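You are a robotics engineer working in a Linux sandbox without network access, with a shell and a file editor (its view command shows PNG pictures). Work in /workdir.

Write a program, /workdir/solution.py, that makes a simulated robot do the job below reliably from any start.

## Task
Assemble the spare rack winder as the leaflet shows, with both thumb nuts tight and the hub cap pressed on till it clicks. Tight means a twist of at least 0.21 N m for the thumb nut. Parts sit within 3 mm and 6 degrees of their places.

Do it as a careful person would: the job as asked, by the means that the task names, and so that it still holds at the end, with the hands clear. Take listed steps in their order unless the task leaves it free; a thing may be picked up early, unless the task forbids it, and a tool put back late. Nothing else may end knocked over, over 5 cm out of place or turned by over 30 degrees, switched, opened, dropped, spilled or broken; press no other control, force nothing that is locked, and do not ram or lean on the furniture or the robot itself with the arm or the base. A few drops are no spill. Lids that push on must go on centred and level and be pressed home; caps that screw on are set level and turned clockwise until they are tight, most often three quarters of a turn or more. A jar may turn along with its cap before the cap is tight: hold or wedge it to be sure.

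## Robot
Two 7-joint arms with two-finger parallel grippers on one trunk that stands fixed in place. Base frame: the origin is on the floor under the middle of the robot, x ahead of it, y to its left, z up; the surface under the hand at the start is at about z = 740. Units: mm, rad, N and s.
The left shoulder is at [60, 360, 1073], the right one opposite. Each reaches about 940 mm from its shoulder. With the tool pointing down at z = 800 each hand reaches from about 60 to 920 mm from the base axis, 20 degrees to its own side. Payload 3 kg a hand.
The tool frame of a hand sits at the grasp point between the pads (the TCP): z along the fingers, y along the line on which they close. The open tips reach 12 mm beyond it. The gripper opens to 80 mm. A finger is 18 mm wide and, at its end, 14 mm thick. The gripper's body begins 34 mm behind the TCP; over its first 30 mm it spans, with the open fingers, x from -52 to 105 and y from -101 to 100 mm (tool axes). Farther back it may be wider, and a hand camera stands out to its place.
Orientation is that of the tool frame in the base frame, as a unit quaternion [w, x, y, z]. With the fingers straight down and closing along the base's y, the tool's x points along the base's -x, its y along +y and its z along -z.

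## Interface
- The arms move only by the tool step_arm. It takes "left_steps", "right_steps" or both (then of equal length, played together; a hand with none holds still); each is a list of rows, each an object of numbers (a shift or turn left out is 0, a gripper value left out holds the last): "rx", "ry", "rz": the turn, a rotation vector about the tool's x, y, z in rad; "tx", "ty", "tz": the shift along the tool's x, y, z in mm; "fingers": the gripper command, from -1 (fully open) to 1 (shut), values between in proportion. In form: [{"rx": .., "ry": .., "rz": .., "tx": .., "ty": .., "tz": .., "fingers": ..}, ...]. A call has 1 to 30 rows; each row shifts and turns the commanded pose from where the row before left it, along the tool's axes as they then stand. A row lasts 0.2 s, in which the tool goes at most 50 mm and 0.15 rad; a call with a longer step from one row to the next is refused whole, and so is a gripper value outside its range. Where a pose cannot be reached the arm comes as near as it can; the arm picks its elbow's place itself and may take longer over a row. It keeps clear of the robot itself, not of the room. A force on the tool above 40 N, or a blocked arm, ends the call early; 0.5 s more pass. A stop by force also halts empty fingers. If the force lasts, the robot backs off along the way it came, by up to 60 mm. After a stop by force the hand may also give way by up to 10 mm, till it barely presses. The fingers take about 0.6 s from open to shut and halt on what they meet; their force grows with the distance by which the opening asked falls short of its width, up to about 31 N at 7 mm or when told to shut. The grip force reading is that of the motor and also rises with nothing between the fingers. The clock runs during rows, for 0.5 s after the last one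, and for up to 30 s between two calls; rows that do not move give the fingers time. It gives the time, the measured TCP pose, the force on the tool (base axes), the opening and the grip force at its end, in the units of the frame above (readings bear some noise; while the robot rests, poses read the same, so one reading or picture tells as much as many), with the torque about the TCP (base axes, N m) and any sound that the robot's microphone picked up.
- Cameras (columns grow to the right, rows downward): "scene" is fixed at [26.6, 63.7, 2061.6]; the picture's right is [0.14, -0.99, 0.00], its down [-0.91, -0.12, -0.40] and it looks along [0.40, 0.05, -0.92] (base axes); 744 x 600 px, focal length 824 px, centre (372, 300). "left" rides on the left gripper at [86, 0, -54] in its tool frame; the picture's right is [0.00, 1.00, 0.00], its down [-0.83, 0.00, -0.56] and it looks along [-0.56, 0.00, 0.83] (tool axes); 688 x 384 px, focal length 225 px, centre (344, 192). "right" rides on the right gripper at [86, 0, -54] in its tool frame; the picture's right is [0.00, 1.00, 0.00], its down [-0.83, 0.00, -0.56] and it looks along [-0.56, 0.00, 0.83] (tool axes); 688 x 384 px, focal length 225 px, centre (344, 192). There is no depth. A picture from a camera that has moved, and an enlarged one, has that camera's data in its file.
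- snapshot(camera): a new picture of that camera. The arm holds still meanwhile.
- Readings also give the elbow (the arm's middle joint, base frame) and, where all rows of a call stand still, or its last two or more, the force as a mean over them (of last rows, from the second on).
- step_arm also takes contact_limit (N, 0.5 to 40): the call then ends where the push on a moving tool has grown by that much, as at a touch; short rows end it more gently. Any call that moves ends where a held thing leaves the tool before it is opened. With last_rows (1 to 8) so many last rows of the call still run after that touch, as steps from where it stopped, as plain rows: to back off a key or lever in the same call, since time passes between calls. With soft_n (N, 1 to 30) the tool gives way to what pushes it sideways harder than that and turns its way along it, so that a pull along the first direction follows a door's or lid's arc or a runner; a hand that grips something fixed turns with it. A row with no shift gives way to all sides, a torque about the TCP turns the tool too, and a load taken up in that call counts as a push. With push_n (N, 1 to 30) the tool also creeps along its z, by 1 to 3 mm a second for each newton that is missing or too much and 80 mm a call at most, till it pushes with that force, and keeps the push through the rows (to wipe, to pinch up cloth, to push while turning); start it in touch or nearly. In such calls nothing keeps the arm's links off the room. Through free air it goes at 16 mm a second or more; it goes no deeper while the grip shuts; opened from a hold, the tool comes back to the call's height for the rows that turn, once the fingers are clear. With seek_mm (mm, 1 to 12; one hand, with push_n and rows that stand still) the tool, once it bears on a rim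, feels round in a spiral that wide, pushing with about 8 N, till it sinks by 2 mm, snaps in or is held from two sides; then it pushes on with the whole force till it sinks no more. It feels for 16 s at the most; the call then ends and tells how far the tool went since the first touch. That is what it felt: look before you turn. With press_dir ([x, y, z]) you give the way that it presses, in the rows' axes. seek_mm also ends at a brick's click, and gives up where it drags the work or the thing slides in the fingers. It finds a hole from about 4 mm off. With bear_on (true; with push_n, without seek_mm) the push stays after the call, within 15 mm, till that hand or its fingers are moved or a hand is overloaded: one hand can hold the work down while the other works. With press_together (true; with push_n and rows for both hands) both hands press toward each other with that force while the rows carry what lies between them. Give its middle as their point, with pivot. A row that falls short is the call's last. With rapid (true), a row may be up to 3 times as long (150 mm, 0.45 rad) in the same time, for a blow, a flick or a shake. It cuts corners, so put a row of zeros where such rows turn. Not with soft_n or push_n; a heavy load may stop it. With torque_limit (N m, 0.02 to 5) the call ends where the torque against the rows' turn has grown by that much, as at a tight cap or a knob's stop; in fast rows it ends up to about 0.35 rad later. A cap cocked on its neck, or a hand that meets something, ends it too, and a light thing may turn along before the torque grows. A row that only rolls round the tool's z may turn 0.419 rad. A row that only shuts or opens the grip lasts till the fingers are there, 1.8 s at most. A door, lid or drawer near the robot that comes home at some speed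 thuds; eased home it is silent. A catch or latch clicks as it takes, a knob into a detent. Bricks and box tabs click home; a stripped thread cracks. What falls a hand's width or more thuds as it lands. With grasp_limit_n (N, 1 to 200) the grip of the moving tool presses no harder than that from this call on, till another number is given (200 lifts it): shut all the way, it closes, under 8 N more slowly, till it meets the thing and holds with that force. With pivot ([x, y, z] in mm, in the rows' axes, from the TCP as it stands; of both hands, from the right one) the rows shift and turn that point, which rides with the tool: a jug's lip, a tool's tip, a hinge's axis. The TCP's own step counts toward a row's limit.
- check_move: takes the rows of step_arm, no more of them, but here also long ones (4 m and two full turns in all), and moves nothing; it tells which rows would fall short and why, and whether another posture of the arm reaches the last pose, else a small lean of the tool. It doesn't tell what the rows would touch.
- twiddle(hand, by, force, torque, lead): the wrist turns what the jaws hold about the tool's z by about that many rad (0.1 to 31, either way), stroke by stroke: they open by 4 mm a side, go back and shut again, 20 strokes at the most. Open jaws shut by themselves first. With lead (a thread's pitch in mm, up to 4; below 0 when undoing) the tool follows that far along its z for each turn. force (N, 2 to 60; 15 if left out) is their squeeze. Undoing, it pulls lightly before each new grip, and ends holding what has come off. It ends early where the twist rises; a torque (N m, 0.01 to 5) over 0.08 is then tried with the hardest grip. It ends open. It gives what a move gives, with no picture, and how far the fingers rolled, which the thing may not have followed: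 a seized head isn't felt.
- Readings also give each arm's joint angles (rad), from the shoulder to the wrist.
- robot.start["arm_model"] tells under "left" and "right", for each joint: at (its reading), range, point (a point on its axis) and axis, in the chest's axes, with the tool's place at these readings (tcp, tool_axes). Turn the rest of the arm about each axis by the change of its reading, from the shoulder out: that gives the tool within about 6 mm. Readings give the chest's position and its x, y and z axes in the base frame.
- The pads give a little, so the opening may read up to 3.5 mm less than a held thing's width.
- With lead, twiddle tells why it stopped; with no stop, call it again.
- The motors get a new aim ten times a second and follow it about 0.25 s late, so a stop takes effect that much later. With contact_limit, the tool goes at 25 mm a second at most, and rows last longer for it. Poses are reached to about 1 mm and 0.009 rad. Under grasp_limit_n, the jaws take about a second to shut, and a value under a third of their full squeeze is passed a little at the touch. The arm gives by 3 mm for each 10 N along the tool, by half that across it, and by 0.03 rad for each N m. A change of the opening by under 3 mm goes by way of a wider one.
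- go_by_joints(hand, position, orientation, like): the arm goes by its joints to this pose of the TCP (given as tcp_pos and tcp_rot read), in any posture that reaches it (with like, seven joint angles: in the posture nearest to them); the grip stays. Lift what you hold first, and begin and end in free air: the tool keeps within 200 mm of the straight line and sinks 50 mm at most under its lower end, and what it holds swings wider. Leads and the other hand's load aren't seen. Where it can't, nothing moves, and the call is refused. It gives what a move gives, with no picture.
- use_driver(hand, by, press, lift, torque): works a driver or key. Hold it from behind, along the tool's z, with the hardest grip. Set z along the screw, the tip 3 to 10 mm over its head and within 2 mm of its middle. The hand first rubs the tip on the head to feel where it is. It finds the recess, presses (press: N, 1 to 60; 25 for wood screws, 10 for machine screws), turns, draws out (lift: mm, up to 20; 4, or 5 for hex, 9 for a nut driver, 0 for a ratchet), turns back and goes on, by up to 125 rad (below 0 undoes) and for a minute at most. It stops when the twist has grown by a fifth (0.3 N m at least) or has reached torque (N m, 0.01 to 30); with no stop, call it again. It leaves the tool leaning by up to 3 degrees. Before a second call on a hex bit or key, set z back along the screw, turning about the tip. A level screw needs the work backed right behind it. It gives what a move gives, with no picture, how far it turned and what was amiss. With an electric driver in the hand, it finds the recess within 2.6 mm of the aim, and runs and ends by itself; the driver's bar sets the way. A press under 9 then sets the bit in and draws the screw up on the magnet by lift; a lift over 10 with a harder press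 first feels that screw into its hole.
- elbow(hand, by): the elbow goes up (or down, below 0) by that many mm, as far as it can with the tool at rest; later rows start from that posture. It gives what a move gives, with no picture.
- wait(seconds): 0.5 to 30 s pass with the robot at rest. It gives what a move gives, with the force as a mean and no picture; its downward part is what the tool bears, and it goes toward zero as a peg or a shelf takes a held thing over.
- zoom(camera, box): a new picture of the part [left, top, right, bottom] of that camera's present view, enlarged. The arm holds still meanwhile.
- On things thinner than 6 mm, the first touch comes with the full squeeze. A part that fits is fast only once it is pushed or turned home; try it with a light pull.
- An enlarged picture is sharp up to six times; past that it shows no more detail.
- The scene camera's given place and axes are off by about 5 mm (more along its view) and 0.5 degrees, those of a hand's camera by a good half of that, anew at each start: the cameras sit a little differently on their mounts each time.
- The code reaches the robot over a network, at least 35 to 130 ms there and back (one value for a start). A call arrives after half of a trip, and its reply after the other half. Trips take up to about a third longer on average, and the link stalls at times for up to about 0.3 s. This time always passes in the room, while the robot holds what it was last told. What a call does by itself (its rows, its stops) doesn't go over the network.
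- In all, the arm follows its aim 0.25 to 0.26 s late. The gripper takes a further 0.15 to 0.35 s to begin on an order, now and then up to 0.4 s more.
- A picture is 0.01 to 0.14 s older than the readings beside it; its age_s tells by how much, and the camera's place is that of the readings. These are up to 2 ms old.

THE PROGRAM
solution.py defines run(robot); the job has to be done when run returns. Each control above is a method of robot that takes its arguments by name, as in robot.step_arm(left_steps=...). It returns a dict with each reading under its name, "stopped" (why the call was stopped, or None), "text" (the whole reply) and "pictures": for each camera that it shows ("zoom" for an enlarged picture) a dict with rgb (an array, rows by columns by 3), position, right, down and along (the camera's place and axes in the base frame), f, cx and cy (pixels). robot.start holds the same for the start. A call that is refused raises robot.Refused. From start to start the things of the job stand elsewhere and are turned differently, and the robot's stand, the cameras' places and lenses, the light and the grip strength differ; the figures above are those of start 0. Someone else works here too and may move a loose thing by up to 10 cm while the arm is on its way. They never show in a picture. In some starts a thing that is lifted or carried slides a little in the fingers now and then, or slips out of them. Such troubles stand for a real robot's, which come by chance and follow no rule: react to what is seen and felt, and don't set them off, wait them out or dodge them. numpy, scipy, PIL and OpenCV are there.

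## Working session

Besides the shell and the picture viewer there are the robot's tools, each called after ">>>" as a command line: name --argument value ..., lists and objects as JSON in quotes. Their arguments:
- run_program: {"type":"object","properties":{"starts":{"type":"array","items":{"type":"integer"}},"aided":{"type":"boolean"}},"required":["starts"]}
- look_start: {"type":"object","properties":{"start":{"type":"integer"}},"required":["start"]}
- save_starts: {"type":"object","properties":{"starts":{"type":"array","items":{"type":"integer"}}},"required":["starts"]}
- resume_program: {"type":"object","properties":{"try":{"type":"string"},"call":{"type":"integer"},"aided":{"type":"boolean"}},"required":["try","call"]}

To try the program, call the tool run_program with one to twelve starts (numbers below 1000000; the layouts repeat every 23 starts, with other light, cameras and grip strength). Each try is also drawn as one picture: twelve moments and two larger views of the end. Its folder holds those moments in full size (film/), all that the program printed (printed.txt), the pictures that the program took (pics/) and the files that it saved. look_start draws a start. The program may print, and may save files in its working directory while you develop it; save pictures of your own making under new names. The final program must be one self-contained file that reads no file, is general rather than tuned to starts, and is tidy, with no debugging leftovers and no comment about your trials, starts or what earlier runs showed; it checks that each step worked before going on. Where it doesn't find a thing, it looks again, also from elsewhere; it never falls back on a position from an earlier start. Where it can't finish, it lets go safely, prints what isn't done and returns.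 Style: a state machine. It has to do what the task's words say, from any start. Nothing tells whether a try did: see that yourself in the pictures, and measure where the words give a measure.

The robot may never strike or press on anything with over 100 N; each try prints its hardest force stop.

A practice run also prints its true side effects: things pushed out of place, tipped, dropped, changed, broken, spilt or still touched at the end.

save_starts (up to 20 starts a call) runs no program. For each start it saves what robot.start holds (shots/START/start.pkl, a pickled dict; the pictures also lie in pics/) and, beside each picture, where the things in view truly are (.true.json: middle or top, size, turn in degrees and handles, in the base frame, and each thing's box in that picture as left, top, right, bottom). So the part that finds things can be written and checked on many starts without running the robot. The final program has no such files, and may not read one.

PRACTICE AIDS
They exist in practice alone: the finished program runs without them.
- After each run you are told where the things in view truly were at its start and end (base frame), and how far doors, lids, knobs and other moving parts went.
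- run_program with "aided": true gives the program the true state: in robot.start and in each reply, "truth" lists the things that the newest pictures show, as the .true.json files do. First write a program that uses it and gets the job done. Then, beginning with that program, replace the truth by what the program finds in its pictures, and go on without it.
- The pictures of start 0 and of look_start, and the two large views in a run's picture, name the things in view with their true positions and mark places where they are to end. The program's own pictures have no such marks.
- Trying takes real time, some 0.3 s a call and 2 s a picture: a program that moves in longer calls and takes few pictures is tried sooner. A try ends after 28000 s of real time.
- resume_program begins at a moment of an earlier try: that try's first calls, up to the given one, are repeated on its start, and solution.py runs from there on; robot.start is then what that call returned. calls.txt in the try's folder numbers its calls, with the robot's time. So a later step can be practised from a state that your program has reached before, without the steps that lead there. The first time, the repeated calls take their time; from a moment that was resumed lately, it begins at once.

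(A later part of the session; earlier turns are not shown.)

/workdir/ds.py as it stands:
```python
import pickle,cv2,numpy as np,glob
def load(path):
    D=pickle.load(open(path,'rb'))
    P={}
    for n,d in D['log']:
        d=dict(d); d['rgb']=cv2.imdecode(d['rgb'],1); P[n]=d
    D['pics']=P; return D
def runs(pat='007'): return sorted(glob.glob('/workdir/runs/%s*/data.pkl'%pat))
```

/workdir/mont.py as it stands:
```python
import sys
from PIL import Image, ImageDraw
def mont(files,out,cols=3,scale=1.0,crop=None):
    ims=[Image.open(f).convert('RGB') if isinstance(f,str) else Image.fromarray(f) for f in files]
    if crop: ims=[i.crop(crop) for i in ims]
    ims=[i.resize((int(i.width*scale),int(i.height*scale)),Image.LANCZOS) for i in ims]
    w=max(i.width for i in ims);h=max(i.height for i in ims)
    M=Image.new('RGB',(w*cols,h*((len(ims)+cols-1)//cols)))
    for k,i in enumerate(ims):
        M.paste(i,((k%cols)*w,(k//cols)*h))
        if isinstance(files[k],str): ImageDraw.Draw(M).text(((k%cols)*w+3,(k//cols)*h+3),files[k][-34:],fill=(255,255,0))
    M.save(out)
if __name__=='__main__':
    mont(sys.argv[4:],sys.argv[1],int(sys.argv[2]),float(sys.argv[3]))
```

View /workdir/v/a.png

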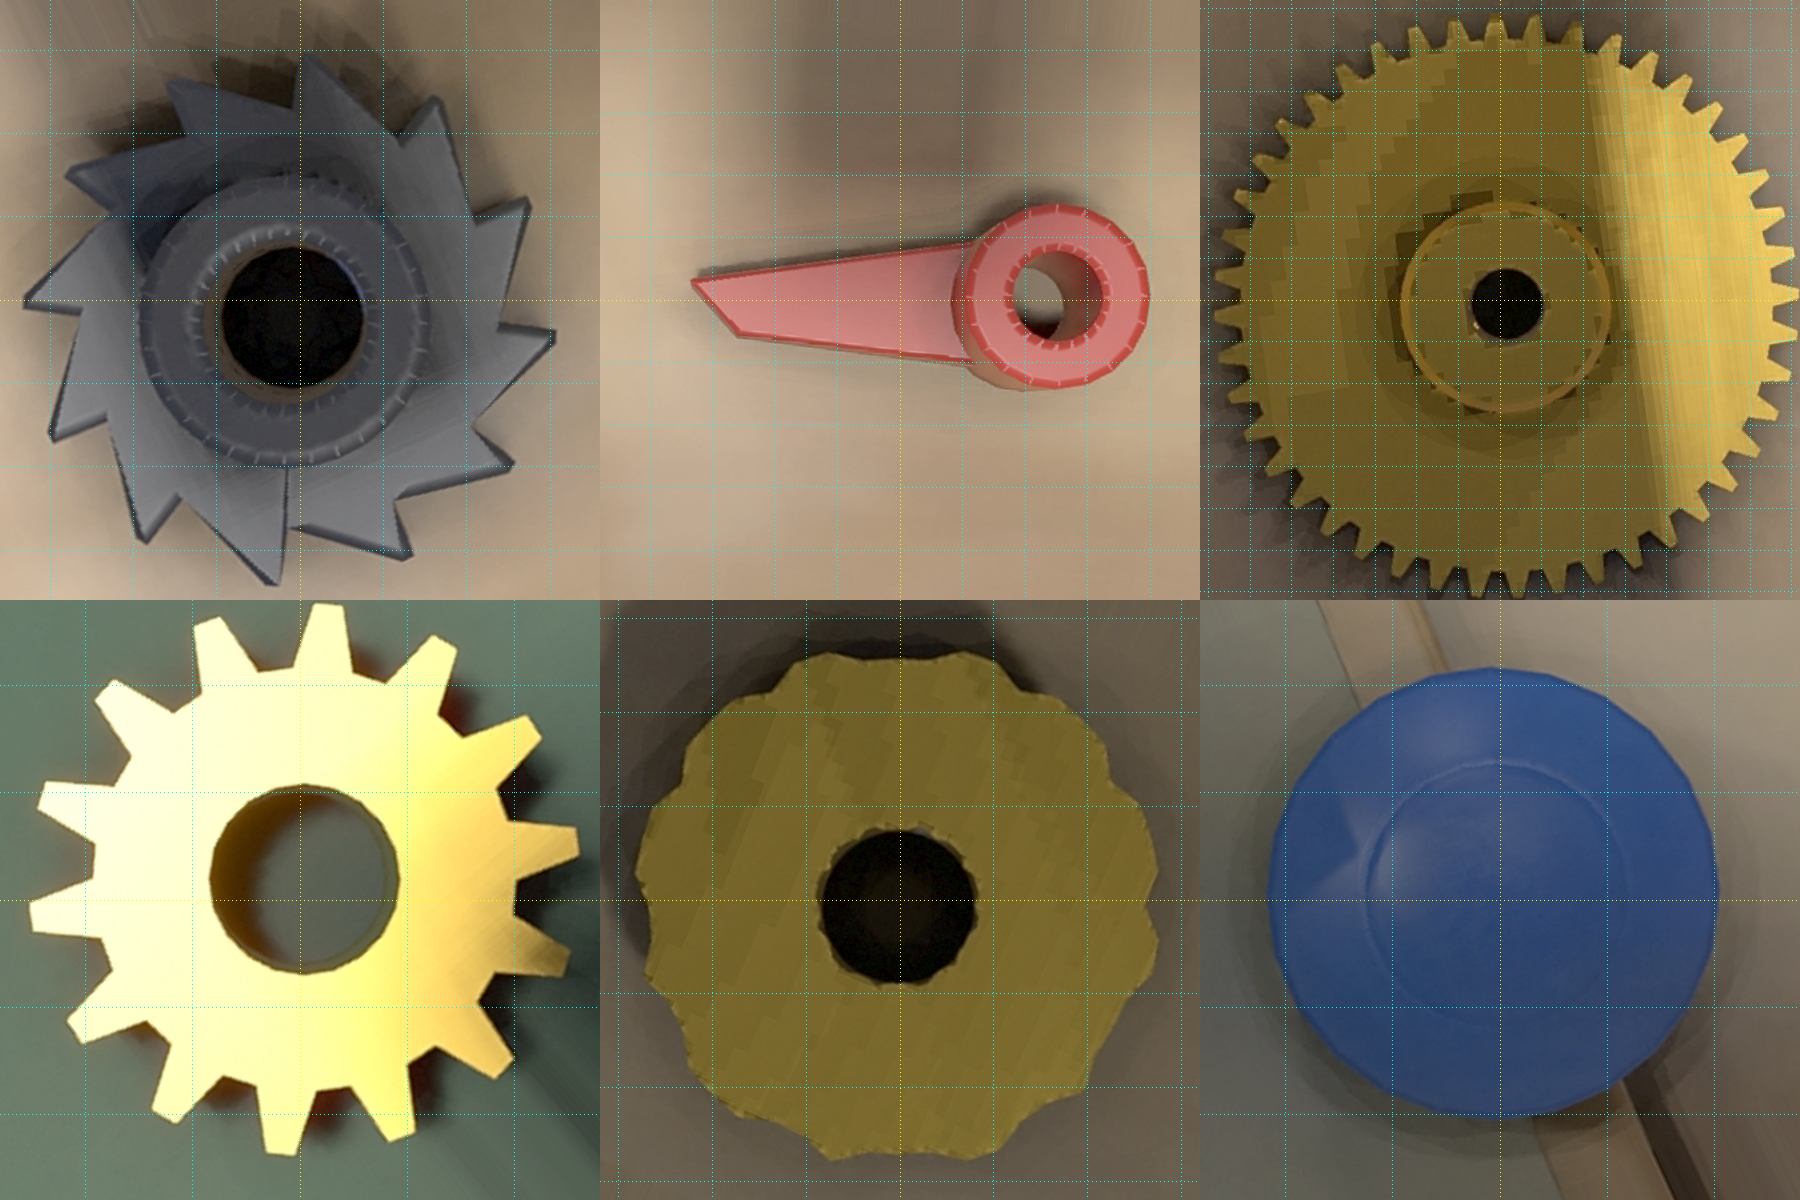

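View /workdir/v/b.png

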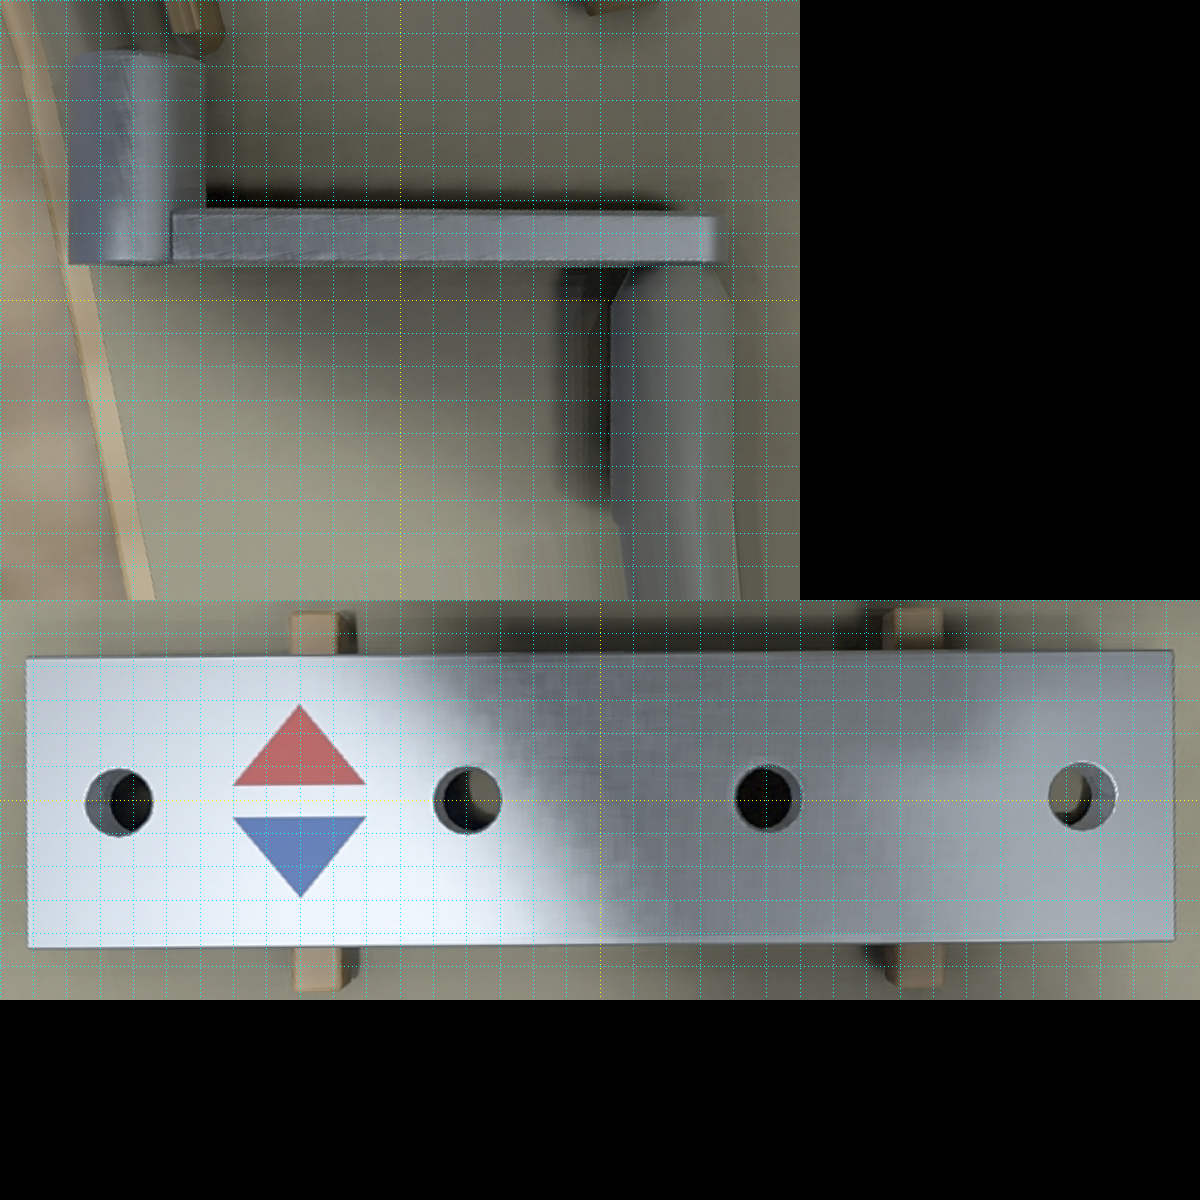

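```bash
cd /workdir && ls && ls src runs && cat src/a_geom.py src/b_parts.py
```

```text
cams0.pkl
dev.py
ds.py
e1.py
e2.py
e3.py
e4.py
g1.py
g2.py
g3.py
lib0.py
mont.py
pics
runs
shots
solution.py
src
start0
tr.py
v
runs:
001_start0
004_start0
005_start0
006_start0
007_start24
007_start25
007_start26
007_start27
007_start28
007_start29
007_start30
007_start34
007_start35
007_start42
007_start44
007_start45

src:
a_geom.py
b_parts.py
c_view.py
import itertools

import cv2
import numpy as np
from scipy import ndimage
from scipy.spatial import ConvexHull
from scipy.spatial.transform import Rotation

# --------------------------------------------------------------------------
# Poses (4 x 4 matrices, mm; angles in degrees unless a rotation vector)
# --------------------------------------------------------------------------

EX, EY, EZ = np.eye(3)


def unit(v):
    return v / np.maximum(np.linalg.norm(v, axis=-1, keepdims=True), 1e-9)


def pose(position=(0, 0, 0), rotation=None):
    out = np.eye(4)
    out[:3, 3] = position
    if rotation is not None:
        out[:3, :3] = rotation
    return out


def from_rotvec(v):
    return cv2.Rodrigues(np.array(v, float))[0]


def to_rotvec(rotation):
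    return Rotation.from_matrix(rotation[:3, :3]).as_rotvec()


def turn(axis, degrees):
    return pose(rotation=from_rotvec(axis * np.radians(degrees)))


def shift(x=0.0, y=0.0, z=0.0):
    return pose((x, y, z))


def inverse(p):
    return pose(-p[:3, :3].T @ p[:3, 3], p[:3, :3].T)


def apply(p, points):
    return np.asarray(points, float) @ p[:3, :3].T + p[:3, 3]


def angle_between(a, b):
    return float(np.degrees(np.arccos(np.clip(unit(a) @ unit(b), -1, 1))))


def heading(v):
    return float(np.degrees(np.arctan2(v[1], v[0])))


def wrap(degrees, period=360.0):
    return (degrees + period / 2) % period - period / 2


def swing(a, b):
    """The smallest rotation that takes direction a to direction b."""
    axis = np.cross(a, b)
    if np.linalg.norm(axis) < 1e-9:
        axis = np.cross(a, EX if abs(a[0]) < 0.9 else EY)
    return turn(unit(axis), angle_between(a, b))


def about(point, rotation):
    """A rotation about a point."""
    return pose(point) @ rotation @ pose(-np.asarray(point, float))


def hand_down(position, yaw=0.0, pitch=0.0):
    """Fingers down; at yaw 0 the camera is on the robot's side; pitch raises the camera."""
    return pose(position) @ turn(EZ, yaw) @ turn(EY, 180 + pitch)


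# --------------------------------------------------------------------------
# Shapes
# --------------------------------------------------------------------------

def polar(radii, degrees, centre=(0, 0)):
    a = np.radians(degrees)
    return np.stack([radii * np.cos(a), radii * np.sin(a)], 1) + centre


def circle(radius, centre=(0, 0), count=36):
    return polar(radius, np.arange(count) * 360 / count, centre)


def toothed(count, profile):
    """An outline that repeats the profile's (share of the pitch, radius) corners."""
    share, radius = np.array(profile, float).T
    return polar(np.tile(radius, count), ((np.arange(count)[:, None] + share) * 360 / count).ravel())


def oblong(x0, x1, y0, y1, radius=0.0):
    corners = [(x1 - radius, y1 - radius), (x0 + radius, y1 - radius),
               (x0 + radius, y0 + radius), (x1 - radius, y0 + radius)]
    if not radius:
        return np.array(corners, float)
    return np.vstack([polar(radius, 90 * k + np.linspace(0, 90, 7), c) for k, c in enumerate(corners)])


def at_height(outline, z):
    return np.column_stack([outline, np.full(len(outline), float(z))])


class Solid:
    """A body lofted through (outline, height) rings; `core` is a convex outline inside it."""

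    def __init__(self, *rings, core=None):
        self.rings = np.array([at_height(outline, z) for outline, z in rings])
        self.corners = self.rings.reshape(-1, 3)
        inner = self.corners if core is None else np.vstack([at_height(core, rings[k][1]) for k in (0, -1)])
        self.planes = np.unique(ConvexHull(inner).equations.round(4), axis=0)

    def edges(self):
        """Each edge as start, end and the normals of the two faces that meet in it."""
        lo, ahead = self.rings, np.roll(self.rings, -1, 1)
        sides = unit(np.cross(ahead[:-1] - lo[:-1], lo[1:] - lo[:-1]))
        lid = np.broadcast_to(EZ, sides[:1].shape)
        faces = np.concatenate([-lid, sides, lid])
        around = (lo, ahead, faces[:-1], faces[1:])
        upward = (lo[:-1], lo[1:], np.roll(sides, 1, 1), sides)
        return [np.vstack([a.reshape(-1, 3), b.reshape(-1, 3)]) for a, b in zip(around, upward)]


def prism(outline, z0, z1, core=None):
    return Solid((outline, z0), (outline, z1), core=core)


def lathe(*profile, centre=(0, 0)):
    return Solid(*[(circle(radius, centre), z) for radius, z in profile])


def rod(radius, z0, z1, centre=(0, 0)):
    return lathe((radius, z0), (radius, z1), centre=centre)


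class Shape:
    """Solids, and outlines drawn on their level faces as (outline, height, +1 on top or -1 below)."""

    def __init__(self, solids, marks=(), spacing=1.2):
        self.solids = solids
        self.corners = np.vstack([s.corners for s in solids])
        self.centre = (self.corners.min(0) + self.corners.max(0)) / 2
        self.radius = np.linalg.norm(self.corners - self.centre, axis=1).max()
        edges = [s.edges() for s in solids]
        for outline, z, side in marks:
            ring = at_height(outline, z)
            normal = np.broadcast_to(side * EZ, ring.shape)
            edges.append([ring, np.roll(ring, -1, 0), normal, normal])
        start, end, n1, n2 = (np.vstack(column) for column in zip(*edges))
        length = np.linalg.norm(end - start, axis=1)
        count = np.maximum(1, np.round(length / spacing)).astype(int)
        edge = np.repeat(np.arange(len(start)), count)
        along = np.concatenate([(np.arange(n) + 0.5) / n for n in count])
        bend = (n1 * n2).sum(1)
        points = start[edge] + along[:, None] * (end - start)[edge]
        keep = np.ones(len(points), bool)
        for s in solids:
            keep &= (points @ s.planes[:, :3].T + s.planes[:, 3]).max(1) > -0.1
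        edge, self.points = edge[keep], points[keep]
        self.tangents = unit(end - start)[edge]
        self.n1, self.n2 = n1[edge], n2[edge]
        self.sharp = ((bend < 0.8) | (np.abs(n1[:, 2]) + np.abs(n2[:, 2]) == 2))[edge]
        self.weights = (length / count / spacing)[edge]

    def hides(self, points, eye):
        """Which of the points (own axes) lie behind this shape as seen from the eye."""
        hidden = np.zeros(len(points), bool)
        for s in self.solids:
            outside = points @ s.planes[:, :3].T + (s.planes[:, 3] + 0.15)
            rate = (eye - points) @ s.planes[:, :3].T
            t = -outside / np.where(np.abs(rate) < 1e-9, 1e-9, rate)
            enter = np.where(rate < 0, t, 0).max(1)
            leave = np.where(rate >= 0, t, 1).min(1)
            hidden |= np.maximum(enter, 0) < leave
        return hidden

    def visible(self, eye):
        """Indices of the edge points that show from the eye (own axes), and which are outlines."""
        sight = unit(eye - self.points)
        f1, f2 = (self.n1 * sight).sum(1), (self.n2 * sight).sum(1)
        outline = (f1 > 0) != (f2 > 0)
        index = np.flatnonzero(outline | (self.sharp & (f1 > 0)))
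        index = index[~self.hides(self.points[index], eye)]
        return index, outline[index]
# --------------------------------------------------------------------------
# The winder. Each part has its origin under its bore, with z up the bore.
# --------------------------------------------------------------------------

TABLE = 740.0
PLATE_TOP = 8.0
# Posts on the wall plate: x, y, radius, height of the tip.
POSTS = {"left stud": (-72, 0, 3.9, 76.5), "axle": (-20, 0, 3.9, 65.2), "shaft": (25, 0, 3.9, 104),
         "right stud": (72, 0, 3.9, 76.5), "pin": (50, -30, 2.6, 29), "stop": (31, -36, 3, 16.5)}

PLATE = Shape(
    [prism(oblong(-104.7, 104.7, -49.9, 49.9, 12), 1.5, PLATE_TOP)]
    + [lathe((r, PLATE_TOP), (r, top - 1), (r - 1, top), centre=(x, y)) for x, y, r, top in POSTS.values()],
    [(circle(2.5, (92 * a, 37 * b), 18), PLATE_TOP, 1) for a in (-1, 1) for b in (-1, 1)]
    + [(oblong(-75.2, -15, -47, -34.7), PLATE_TOP, 1)], spacing=2)
```

```bash
cd /workdir && cat src/c_view.py && cat dev.py && cat lib0.py
```

```text
# --------------------------------------------------------------------------
# Pictures and the fitting of shapes to their edges
# --------------------------------------------------------------------------

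def sample(image, uv):
    """Interpolated values of an image at pixel coordinates of any array shape."""
    flat = (uv.reshape(-1, 2) - 0.5).astype(np.float32)
    rows = -(-len(flat) // 1024)
    grid = np.resize(flat, (rows * 1024, 2)).reshape(rows, 1024, 2)
    out = cv2.remap(image, grid, None, cv2.INTER_LINEAR, borderMode=cv2.BORDER_REPLICATE)
    return out.reshape(rows * 1024, -1)[:len(flat)].reshape(uv.shape[:-1] + image.shape[2:])


def camera_pose(picture):
    axes = np.array([picture[k] for k in ("right", "down", "along")], float).T
    return pose(picture["position"], Rotation.from_matrix(axes).as_matrix())


class Camera:
    """A hand's camera: its pose in the tool frame, its lens, and the colour it gives the bench."""

    def __init__(self, picture, tool):
        self.mount = inverse(tool) @ camera_pose(picture)
        self.f, self.middle = picture["f"], np.array([picture["cx"], picture["cy"]], float)
        self.wood = np.zeros(2)


class View:
    """One picture. `blockers` are (shape, pose) pairs that may hide what is looked for."""

    def __init__(self, picture, camera, tool, blockers=()):
        self.rgb, self.camera, self.tool = np.asarray(picture["rgb"]), camera, tool
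        self.f, self.middle = picture["f"], np.array([picture["cx"], picture["cy"]], float)
        self.size = np.array(self.rgb.shape[1::-1])
        self.blockers, self.cache = list(blockers), {}

    @property
    def pose(self):
        return self.tool @ self.camera.mount

    @property
    def eye(self):
        return self.pose[:3, 3]

    def project(self, points):
        local = apply(inverse(self.pose), points)
        return self.middle + self.f * local[..., :2] / np.maximum(local[..., 2:], 1e-3)

    def ray(self, uv):
        return unit(self.pose[:3, :3] @ np.append((np.asarray(uv) - self.middle) / self.f, 1))

    def scale(self, point):
        """Pixels to the millimetre at a point."""
        return self.f / max(apply(inverse(self.pose), point)[2], 1.0)

    def shows(self, points, margin=2):
        uv = self.project(points)
        seen = ((uv > margin) & (uv < self.size - margin)).all(-1)
        for shape, where in self.blockers:
            back = inverse(where)
            seen[seen] = ~shape.hides(apply(back, points[seen]), apply(back, self.eye))
        return seen

    def colours(self, blur=0.7):
        """Log brightness and two log colour ratios, which shadows leave nearly alone."""
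        key = ("colours", blur)
        if key not in self.cache:
            r, g, b = cv2.split(np.log(cv2.GaussianBlur(self.rgb.astype(np.float32), (0, 0), blur) + 10))
            self.cache[key] = cv2.merge([(r + g + b) / 3, r - g, g - b])
        return self.cache[key]

    def grain(self, blur):
        """The local edge direction as (cos, sin) of its doubled angle, short where edges are faint."""
        key = ("grain", blur)
        if key not in self.cache:
            image = self.colours(0.7 if blur < 2 else 1.2) * np.float32([1, 2, 2])
            gx, gy = (cv2.Sobel(image, cv2.CV_32F, *d, scale=1 / 8) for d in ((1, 0), (0, 1)))
            xx, xy, yy = ((a * b).sum(2) for a, b in ((gx, gx), (gx, gy), (gy, gy)))
            level = xx + yy + 4 * np.median(xx + yy) + 2e-4
            field = cv2.merge([(xx - yy) / level, 2 * xy / level]).astype(np.float32)
            self.cache[key] = cv2.GaussianBlur(field, (0, 0), blur)
        return self.cache[key]


def trace(shape, where, view):
    """The shape's visible edge points in a view: places, pixels, unit normals and weights."""
    index, _ = shape.visible(apply(inverse(where), view.eye))
    points = apply(where, shape.points[index])
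    seen = view.shows(points)
    index, points = index[seen], points[seen]
    uv = view.project(points)
    step = view.project(points + 0.1 * shape.tangents[index] @ where[:3, :3].T) - uv
    length = np.linalg.norm(step, axis=1) / (0.1 * view.scale(apply(where, shape.centre)))
    return points, uv, unit(step[:, ::-1] * (1, -1)), shape.weights[index] * np.minimum(length, 1)


def find_edges(view, uv, normals, reach):
    """For each pixel, how far along its normal the likeliest edge lies, and how clear it is (0..1)."""
    stride = max(0.7, reach / 10)
    offsets = np.arange(-int(reach / stride) - 2, int(reach / stride) + 3) * stride
    image = view.colours(0.7 if stride < 1.2 else 1.2)
    line = uv[:, None] + offsets[:, None] * normals[:, None]
    side = 1.5 * normals[:, None, ::-1] * (1, -1)
    profile = sum(sample(image, line + k * side) for k in (-1, 0, 1)) * (np.float32([1, 2, 2]) / 3)
    slope = np.linalg.norm(profile[:, 2:] - profile[:, :-2], axis=2)
    left, mid, right = slope[:, :-2], slope[:, 1:-1], slope[:, 2:]
    clear = mid / (mid + 0.12)
    merit = np.where((mid >= left) & (mid >= right), clear, 0) * np.exp(-(offsets[2:-2] / reach) ** 2)
    pick = np.arange(len(uv)), merit.argmax(1)
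    fine = 0.5 * (right[pick] - left[pick]) / np.maximum(2 * mid[pick] - left[pick] - right[pick], 1e-6)
    return offsets[2:-2][pick[1]] + stride * np.clip(fine, -1, 1), np.where(merit[pick] > 0, clear[pick], 0)


def edge_equations(shape, where, view, reach):
    """Linear equations (mm) for the edges' misfit: points, their push directions, misfits, weights."""
    points, uv, normals, weights = trace(shape, where, view)
    if len(points) < 5:
        return np.zeros((0, 3)), np.zeros((0, 3)), np.zeros(0), np.zeros(0)
    scale = view.scale(apply(where, shape.centre))
    window = max(reach * scale, 2.0)
    offset, clear = find_edges(view, uv, normals, window)
    local = apply(inverse(view.pose), points)
    push = np.column_stack([normals, -(normals * local[:, :2]).sum(1) / local[:, 2]]) @ view.pose[:3, :3].T
    size = np.linalg.norm(push, axis=1)
    weights = weights * clear ** 2 / (1 + (offset / (0.35 * window)) ** 2)
    return points, push / size[:, None], offset * local[:, 2] / view.f / size, weights


def moved(where, step, pivot):
    """The pose after a small step (shift, rotation vector) about a pivot."""
    return pose(step[:3]) @ about(pivot, pose(rotation=from_rotvec(step[3:]))) @ where


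def fit(shape, where, views, reaches=(3, 3, 2, 1.2, 0.7, 0.4, 0.4), freedom=None, pivot=None):
    """Draws a pose onto the edges in the views; `freedom` (6 x n) spans the steps allowed."""
    freedom = np.eye(6) if freedom is None else freedom
    own_pivot = shape.centre if pivot is None else apply(inverse(where), pivot)
    damping = np.diag([1, 1, 1] + [shape.radius ** 2] * 3) * 0.3
    for reach in reaches:
        pivot = apply(where, own_pivot)
        points, push, misfit, weights = (np.concatenate(c) for c in zip(
            *[edge_equations(shape, where, view, reach) for view in views]))
        rows = np.hstack([push, np.cross(points - pivot, push)]) @ freedom
        normal = rows.T @ (rows * weights[:, None]) + freedom.T @ damping @ freedom
        where = moved(where, freedom @ np.linalg.solve(normal, rows.T @ (weights * misfit)), pivot)
    return where


def agreement(shape, where, views, blur=0.8):
    """How well the shape's edges lie on edges of the same direction: about 0 by chance, 1 at best."""
    total = weight = 0.0
    for view in views:
        _, uv, n, weights = trace(shape, where, view)
        if len(uv):
            doubled = np.column_stack([n[:, 0] ** 2 - n[:, 1] ** 2, 2 * n[:, 0] * n[:, 1]])
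            total += weights @ (sample(view.grain(blur), uv) * doubled).sum(1)
            weight += weights.sum()
    return total / (weight + 5)
import glob,pickle,sys,time
for f in sorted(glob.glob('/workdir/src/[a-y]_*.py')): exec(compile(open(f).read(),f,'exec'))
from mont import mont
from PIL import Image
import ds
np.set_printoptions(precision=2,suppress=True,linewidth=200)
def draw(view,items,up=1,color=(0,255,0)):
    im=cv2.resize(np.clip(255*(view.rgb/255.)**0.75,0,255).astype(np.uint8),None,fx=up,fy=up,interpolation=cv2.INTER_CUBIC)
    for shape,where in items:
        _,uv,n,w=trace(shape,where,view)
        for p in uv*up-0.5: cv2.circle(im,(int(round(p[0]*16)),int(round(p[1]*16))),12,color,-1,cv2.LINE_AA,4)
    return im
def pk(name,cams,run='006_start0'):
    d=pickle.load(open(f'/workdir/runs/{run}/my_{name}.pkl','rb'))
    return d
def geofit(build,params,free,poses,views,reaches,cams=(),posefree=None,verbose=True):
    """views: list of (pose index, View). Joint fit of shape params, poses and camera errors."""
    params=dict(params); poses=list(poses)
    for reach in reaches:
        sh=build(**params); d=[]
        for k in free:
            s2=build(**{**params,k:params[k]+0.003})
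            d.append((s2.points-sh.points)/0.003 if s2.points.shape==sh.points.shape else np.zeros_like(sh.points))
        n=len(free)+6*len(poses)+6*len(cams); H=np.eye(n)*0.05; g=np.zeros(n); res=[]
        for i,v in views:
            W=poses[i]; pts,push,mis,w=edge_equations(sh,W,v,reach)
            idx,_=sh.visible(apply(inverse(W),v.eye)); idx=idx[v.shows(apply(W,sh.points[idx]))]
            J=np.zeros((len(pts),n))
            for k in range(len(free)): J[:,k]=((d[k][idx]@W[:3,:3].T)*push).sum(1)
            o=len(free)+6*i; J[:,o:o+6]=np.hstack([push,np.cross(pts-W[:3,3],push)/30])*(1 if posefree is None else np.array(posefree))
            if v.camera in cams:
                o=len(free)+6*len(poses)+6*cams.index(v.camera); R=v.pose[:3,:3]
                J[:,o:o+6]=-np.hstack([push@R,np.cross(pts-v.eye,push)@R/200])
            H+=J.T@(J*w[:,None]); g+=J.T@(w*mis); res.append(np.sqrt((w*mis**2).sum()/w.sum()))
        x=np.linalg.solve(H,g)
        for k,name in enumerate(free): params[name]+=x[k]
        for i in range(len(poses)):
            o=len(free)+6*i; poses[i]=moved(poses[i],x[o:o+6]/[1,1,1,30,30,30],poses[i][:3,3])
        for i,c in enumerate(cams):
            o=len(free)+6*len(poses)+6*i; c.mount=c.mount@pose(x[o:o+3],from_rotvec(x[o+3:o+6]/200))
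    if verbose:
        print({k:round(float(v),2) for k,v in params.items()},'rms',np.array(res))
        for W in poses: print(' pose',W[:3,3],np.degrees(to_rotvec(W)))
        for c in cams: print(' cam',c.mount[:3,3],np.degrees(to_rotvec(inverse(MOUNT)@c.mount)))
    return params,poses

MOUNT=pose((86,0,-54),Rotation.from_matrix(np.array([[0,1,0],[-.8262,0,-.5634],[-.5634,0,.8262]]).T).as_matrix())
def tcp(st,h):
    q=list(st[h+'_tcp_rot']); return pose(st[h+'_tcp_pos'],Rotation.from_quat(q[1:]+q[:1]).as_matrix())
def newcam(m=None):
    c=Camera.__new__(Camera); c.mount=MOUNT.copy() if m is None else m; c.f=224.9; c.middle=np.array([344.,192]); c.wood=np.zeros(2); return c
def handof(d): return min(('left','right'),key=lambda h:np.linalg.norm((tcp(d['state'],h)@MOUNT)[:3,3]-d['position']))
def mkview(d,cams):
    h=handof(d); T=tcp(d['state'],h); v=View(d,cams[h],T); v.hand=h; v.opening=d['state'][h+'_opening']
    if 'fingers' in globals(): v.blockers=fingers(T,v.opening)
    return v
def ortho(v,W,half,res,z=0,grid=5):
    xs=np.arange(-half[0],half[0],res)+res/2; ys=np.arange(half[1],-half[1],-res)-res/2
    X,Y=np.meshgrid(xs,ys); P=apply(W,np.stack([X,Y,0*X+z],-1))
    im=sample(v.rgb,v.project(P)); im=np.clip(255*(im/255.)**0.65,0,255).astype(np.uint8).copy()
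    for g in np.arange(-200,201,grid):
        c=(255,255,0) if g==0 else (0,255,255)
        x=int((g+half[0])/res); y=int((half[1]-g)/res)
        if 0<=x<im.shape[1]: im[::4,x]=c
        if 0<=y<im.shape[0]: im[y,::4]=c
    return im
import numpy as np, pickle, time, cv2
from scipy.spatial.transform import Rotation as Rot
from PIL import Image
def q2R(q): return Rot.from_quat([q[1],q[2],q[3],q[0]]).as_matrix()
def R2q(R):
    q=Rot.from_matrix(R).as_quat(); return [float(q[3]),float(q[0]),float(q[1]),float(q[2])]
DOWN=np.diag([-1.,1,-1])
def Rz(a): return Rot.from_rotvec([0,0,a]).as_matrix()
def Ry(a): return Rot.from_rotvec([0,a,0]).as_matrix()
def Rx(a): return Rot.from_rotvec([a,0,0]).as_matrix()
def down(yaw=0,pitch=0): return Rz(np.radians(yaw))@DOWN@Ry(np.radians(pitch))
np.set_printoptions(precision=2,suppress=True,linewidth=200)
class Bot:
    def __init__(s,robot):
        s.r=robot; s.last=robot.start; s.log=[]
    def pose(s,h): return np.array(s.last[h+'_tcp_pos'],float),q2R(s.last[h+'_tcp_rot'])
    def call(s,name,**k):
        t=time.time(); r=getattr(s.r,name)(**k); s.dt=time.time()-t
        if 'left_tcp_pos' in r: s.last=r
        return r
    def rows(s,p0,R0,p1,R1,v=45,w=0.14,fingers=None):
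        rv=Rot.from_matrix(R0.T@R1).as_rotvec()
        n=int(max(1,np.ceil(np.linalg.norm(p1-p0)/v),np.ceil(np.linalg.norm(rv)/w)))
        out=[];R=R0;dR=Rot.from_rotvec(rv/n).as_matrix()
        for i in range(n):
            t=R.T@(p1-p0)/n
            row=dict(zip(('tx','ty','tz','rx','ry','rz'),map(float,[*t,*(rv/n)])))
            if fingers is not None: row['fingers']=float(fingers)
            out.append(row);R=R@dR
        return out
    def move(s,h,p,R=None,v=45,w=0.14,fingers=None,hold=0,verbose=True,**k):
        p0,R0=s.pose(h); p=np.array(p,float); R=R0 if R is None else R
        rows=s.rows(p0,R0,p,R,v,w,fingers)+[{'tx':0.0}]*hold
        for i in range(0,len(rows),30):
            r=s.call('step_arm',**{h+'_steps':rows[i:i+30]},**k)
            if r['stopped']: break
        p1,R1=s.pose(h)
        if verbose: print('move',h,p,'err',p1-p,Rot.from_matrix(R1@R.T).as_rotvec()*57.3,'F',r[h+'_force'],'T',r[h+'_wrist_torque'],'op',r[h+'_opening'],r[h+'_grip_force'],r['stopped'],'t',r['clock'],'dt %.1f'%s.dt)
        return r
    def grip(s,h,f,**k):
        r=s.call('step_arm',**{h+'_steps':[{'fingers':float(f)}]},**k)
        print('grip',h,f,r[h+'_opening'],r[h+'_grip_force'],r[h+'_force'],r['stopped']); return r
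    def keep(s,name,pic,extra=None):
        Image.fromarray(pic['rgb']).save('my_%s.png'%name)
        d=dict(pic); d['state']={k:v for k,v in s.last.items() if k not in('pictures','text','arm_model')}; d['extra']=extra
        pickle.dump(d,open('my_%s.pkl'%name,'wb'))
    def snap(s,cam,name):
        r=s.call('snapshot',camera=cam); p=r['pictures'][cam]; s.keep(name,p,r.get('truth')); return p
    def cam(s,h):
        p,R=s.pose(h)
        return dict(position=p+R@[86,0,-54],right=R@[0,1,0],down=R@[-0.826,0,-0.5635],along=R@[-0.5635,0,0.826],f=224.9,cx=344,cy=192)
    def zoom(s,h,P,rad,name):
        c=s.cam(h) if h!='scene' else s.r.start['pictures']['scene']
        d=np.array(P)-c['position']; z=d@c['along']; u=c['cx']+c['f']*(d@c['right'])/z; v=c['cy']+c['f']*(d@c['down'])/z
        w=c['f']*rad/z
        W,H=2*c['cx'],2*c['cy']
        box=[int(max(0,u-w)),int(max(0,v-w)),int(min(W,u+w)),int(min(H,v+w))]
        r=s.call('zoom',camera=h,box=box); p=r['pictures']['zoom']; s.keep(name,p,r.get('truth')); return p
    def find(s,name): return [t for t in s.r.start['truth'] if t['name']==name]
```

```bash
cd /workdir && ls runs/004_start0 runs/006_start0 | head -100; cat tr.py; cat ds.py; cat mont.py; python3 -c "
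import json
for t in json.load(open('shots/0/pics/000_scene.true.json')) if False else []: print(t)
"; ls shots/0 shots/0/pics
```

```text
runs/004_start0:
calls.txt
film
film.png
my_fin.pkl
my_fin.png
my_g-0.5.pkl
my_g-0.5.png
my_g-1.0.pkl
my_g-1.0.png
my_g0.0.pkl
my_g0.0.png
my_g0.5.pkl
my_g0.5.png
my_g0.8.pkl
my_g0.8.png
my_g1.0.pkl
my_g1.0.png
my_leaf.pkl
my_leaf.png
my_p0.pkl
my_p0.png
my_p3.pkl
my_p3.png
my_p4.pkl
my_p4.png
my_p5.pkl
my_p5.png
my_p6.pkl
my_p6.png
my_pz0.pkl
my_pz0.png
my_pz3.pkl
my_pz3.png
my_pz4.pkl
my_pz4.png
my_pz5.pkl
my_pz5.png
my_pz6.pkl
my_pz6.png
my_s3.pkl
my_s3.png
my_s8.pkl
my_s8.png
my_scene.pkl
my_scene.png
my_top.pkl
my_top.png
my_top2.pkl
my_top2.png
pics
printed.txt
solution.py

runs/006_start0:
calls.txt
film
film.png
my_cover_plate8_0.pkl
my_cover_plate8_0.png
my_cover_plate8_1.pkl
my_cover_plate8_1.png
my_cover_plate8_2.pkl
my_cover_plate8_2.png
my_crank_handle9_0.pkl
my_crank_handle9_0.png
my_crank_handle9_1.pkl
my_crank_handle9_1.png
my_crank_handle9_2.pkl
my_crank_handle9_2.png
my_hand_-90.pkl
my_hand_-90.png
my_hand_90.pkl
my_hand_90.png
my_hand_fing.pkl
my_hand_fing.png
my_hand_side.pkl
my_hand_side.png
my_hand_side2.pkl
my_hand_side2.png
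my_hub_cap12_0.pkl
my_hub_cap12_0.png
my_hub_cap12_1.pkl
my_hub_cap12_1.png
my_hub_cap12_2.pkl
my_hub_cap12_2.png
my_large_gear2_0.pkl
my_large_gear2_0.png
my_large_gear2_1.pkl
my_large_gear2_1.png
my_large_gear2_2.pkl
my_large_gear2_2.png
my_pawl5_0.pkl
my_pawl5_0.png
my_pawl5_1.pkl
my_pawl5_1.png
my_pawl5_2.pkl
my_pawl5_2.png
my_plate_left0.pkl
my_plate_left0.png
import json,pickle,sys
def truth(s):
    d={}
    for c in ('scene','left','right'):
        for t in json.load(open(f'/workdir/shots/{s}/pics/000_{c}.true.json'))['things']:
            d[(t['name'],tuple(t.get('centre',t.get('top',()))))]=t
    return [d[k] for k in sorted(d)]
import pickle,cv2,numpy as np,glob
def load(path):
    D=pickle.load(open(path,'rb'))
    P={}
    for n,d in D['log']:
        d=dict(d); d['rgb']=cv2.imdecode(d['rgb'],1); P[n]=d
    D['pics']=P; return D
def runs(pat='007'): return sorted(glob.glob('/workdir/runs/%s*/data.pkl'%pat))
import sys
from PIL import Image, ImageDraw
def mont(files,out,cols=3,scale=1.0,crop=None):
    ims=[Image.open(f).convert('RGB') if isinstance(f,str) else Image.fromarray(f) for f in files]
    if crop: ims=[i.crop(crop) for i in ims]
    ims=[i.resize((int(i.width*scale),int(i.height*scale)),Image.LANCZOS) for i in ims]
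    w=max(i.width for i in ims);h=max(i.height for i in ims)
    M=Image.new('RGB',(w*cols,h*((len(ims)+cols-1)//cols)))
    for k,i in enumerate(ims):
        M.paste(i,((k%cols)*w,(k//cols)*h))
        if isinstance(files[k],str): ImageDraw.Draw(M).text(((k%cols)*w+3,(k//cols)*h+3),files[k][-34:],fill=(255,255,0))
    M.save(out)
if __name__=='__main__':
    mont(sys.argv[4:],sys.argv[1],int(sys.argv[2]),float(sys.argv[3]))
shots/0:
pics
start.pkl

shots/0/pics:
000_left.json
000_left.png
000_left.true.json
000_right.json
000_right.png
000_right.true.json
000_scene.json
000_scene.png
000_scene.true.json
```

View /workdir/start0/pics/000_scene.png

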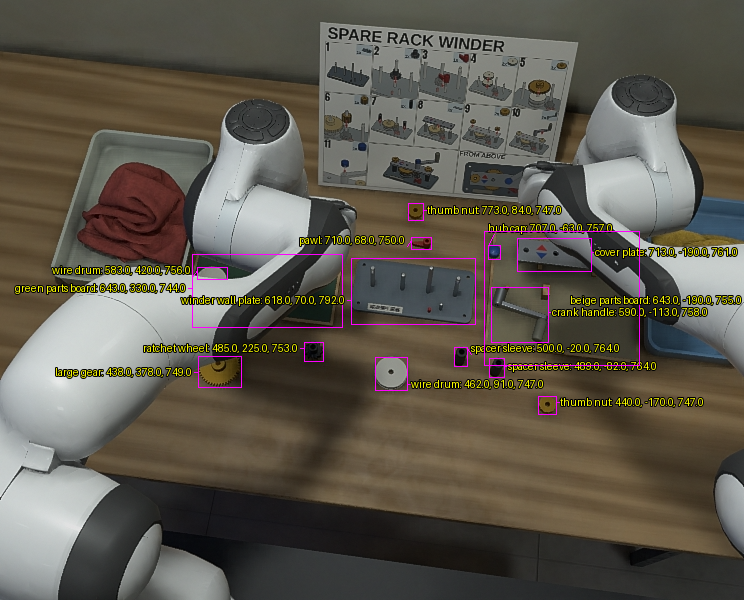

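```bash
cd /workdir && python3 mont.py v/leaf.png 2 1.2 runs/004_start0/my_top.png runs/004_start0/my_top2.png runs/004_start0/my_p3.png runs/004_start0/my_fin.png
```

```text
(no output)
```

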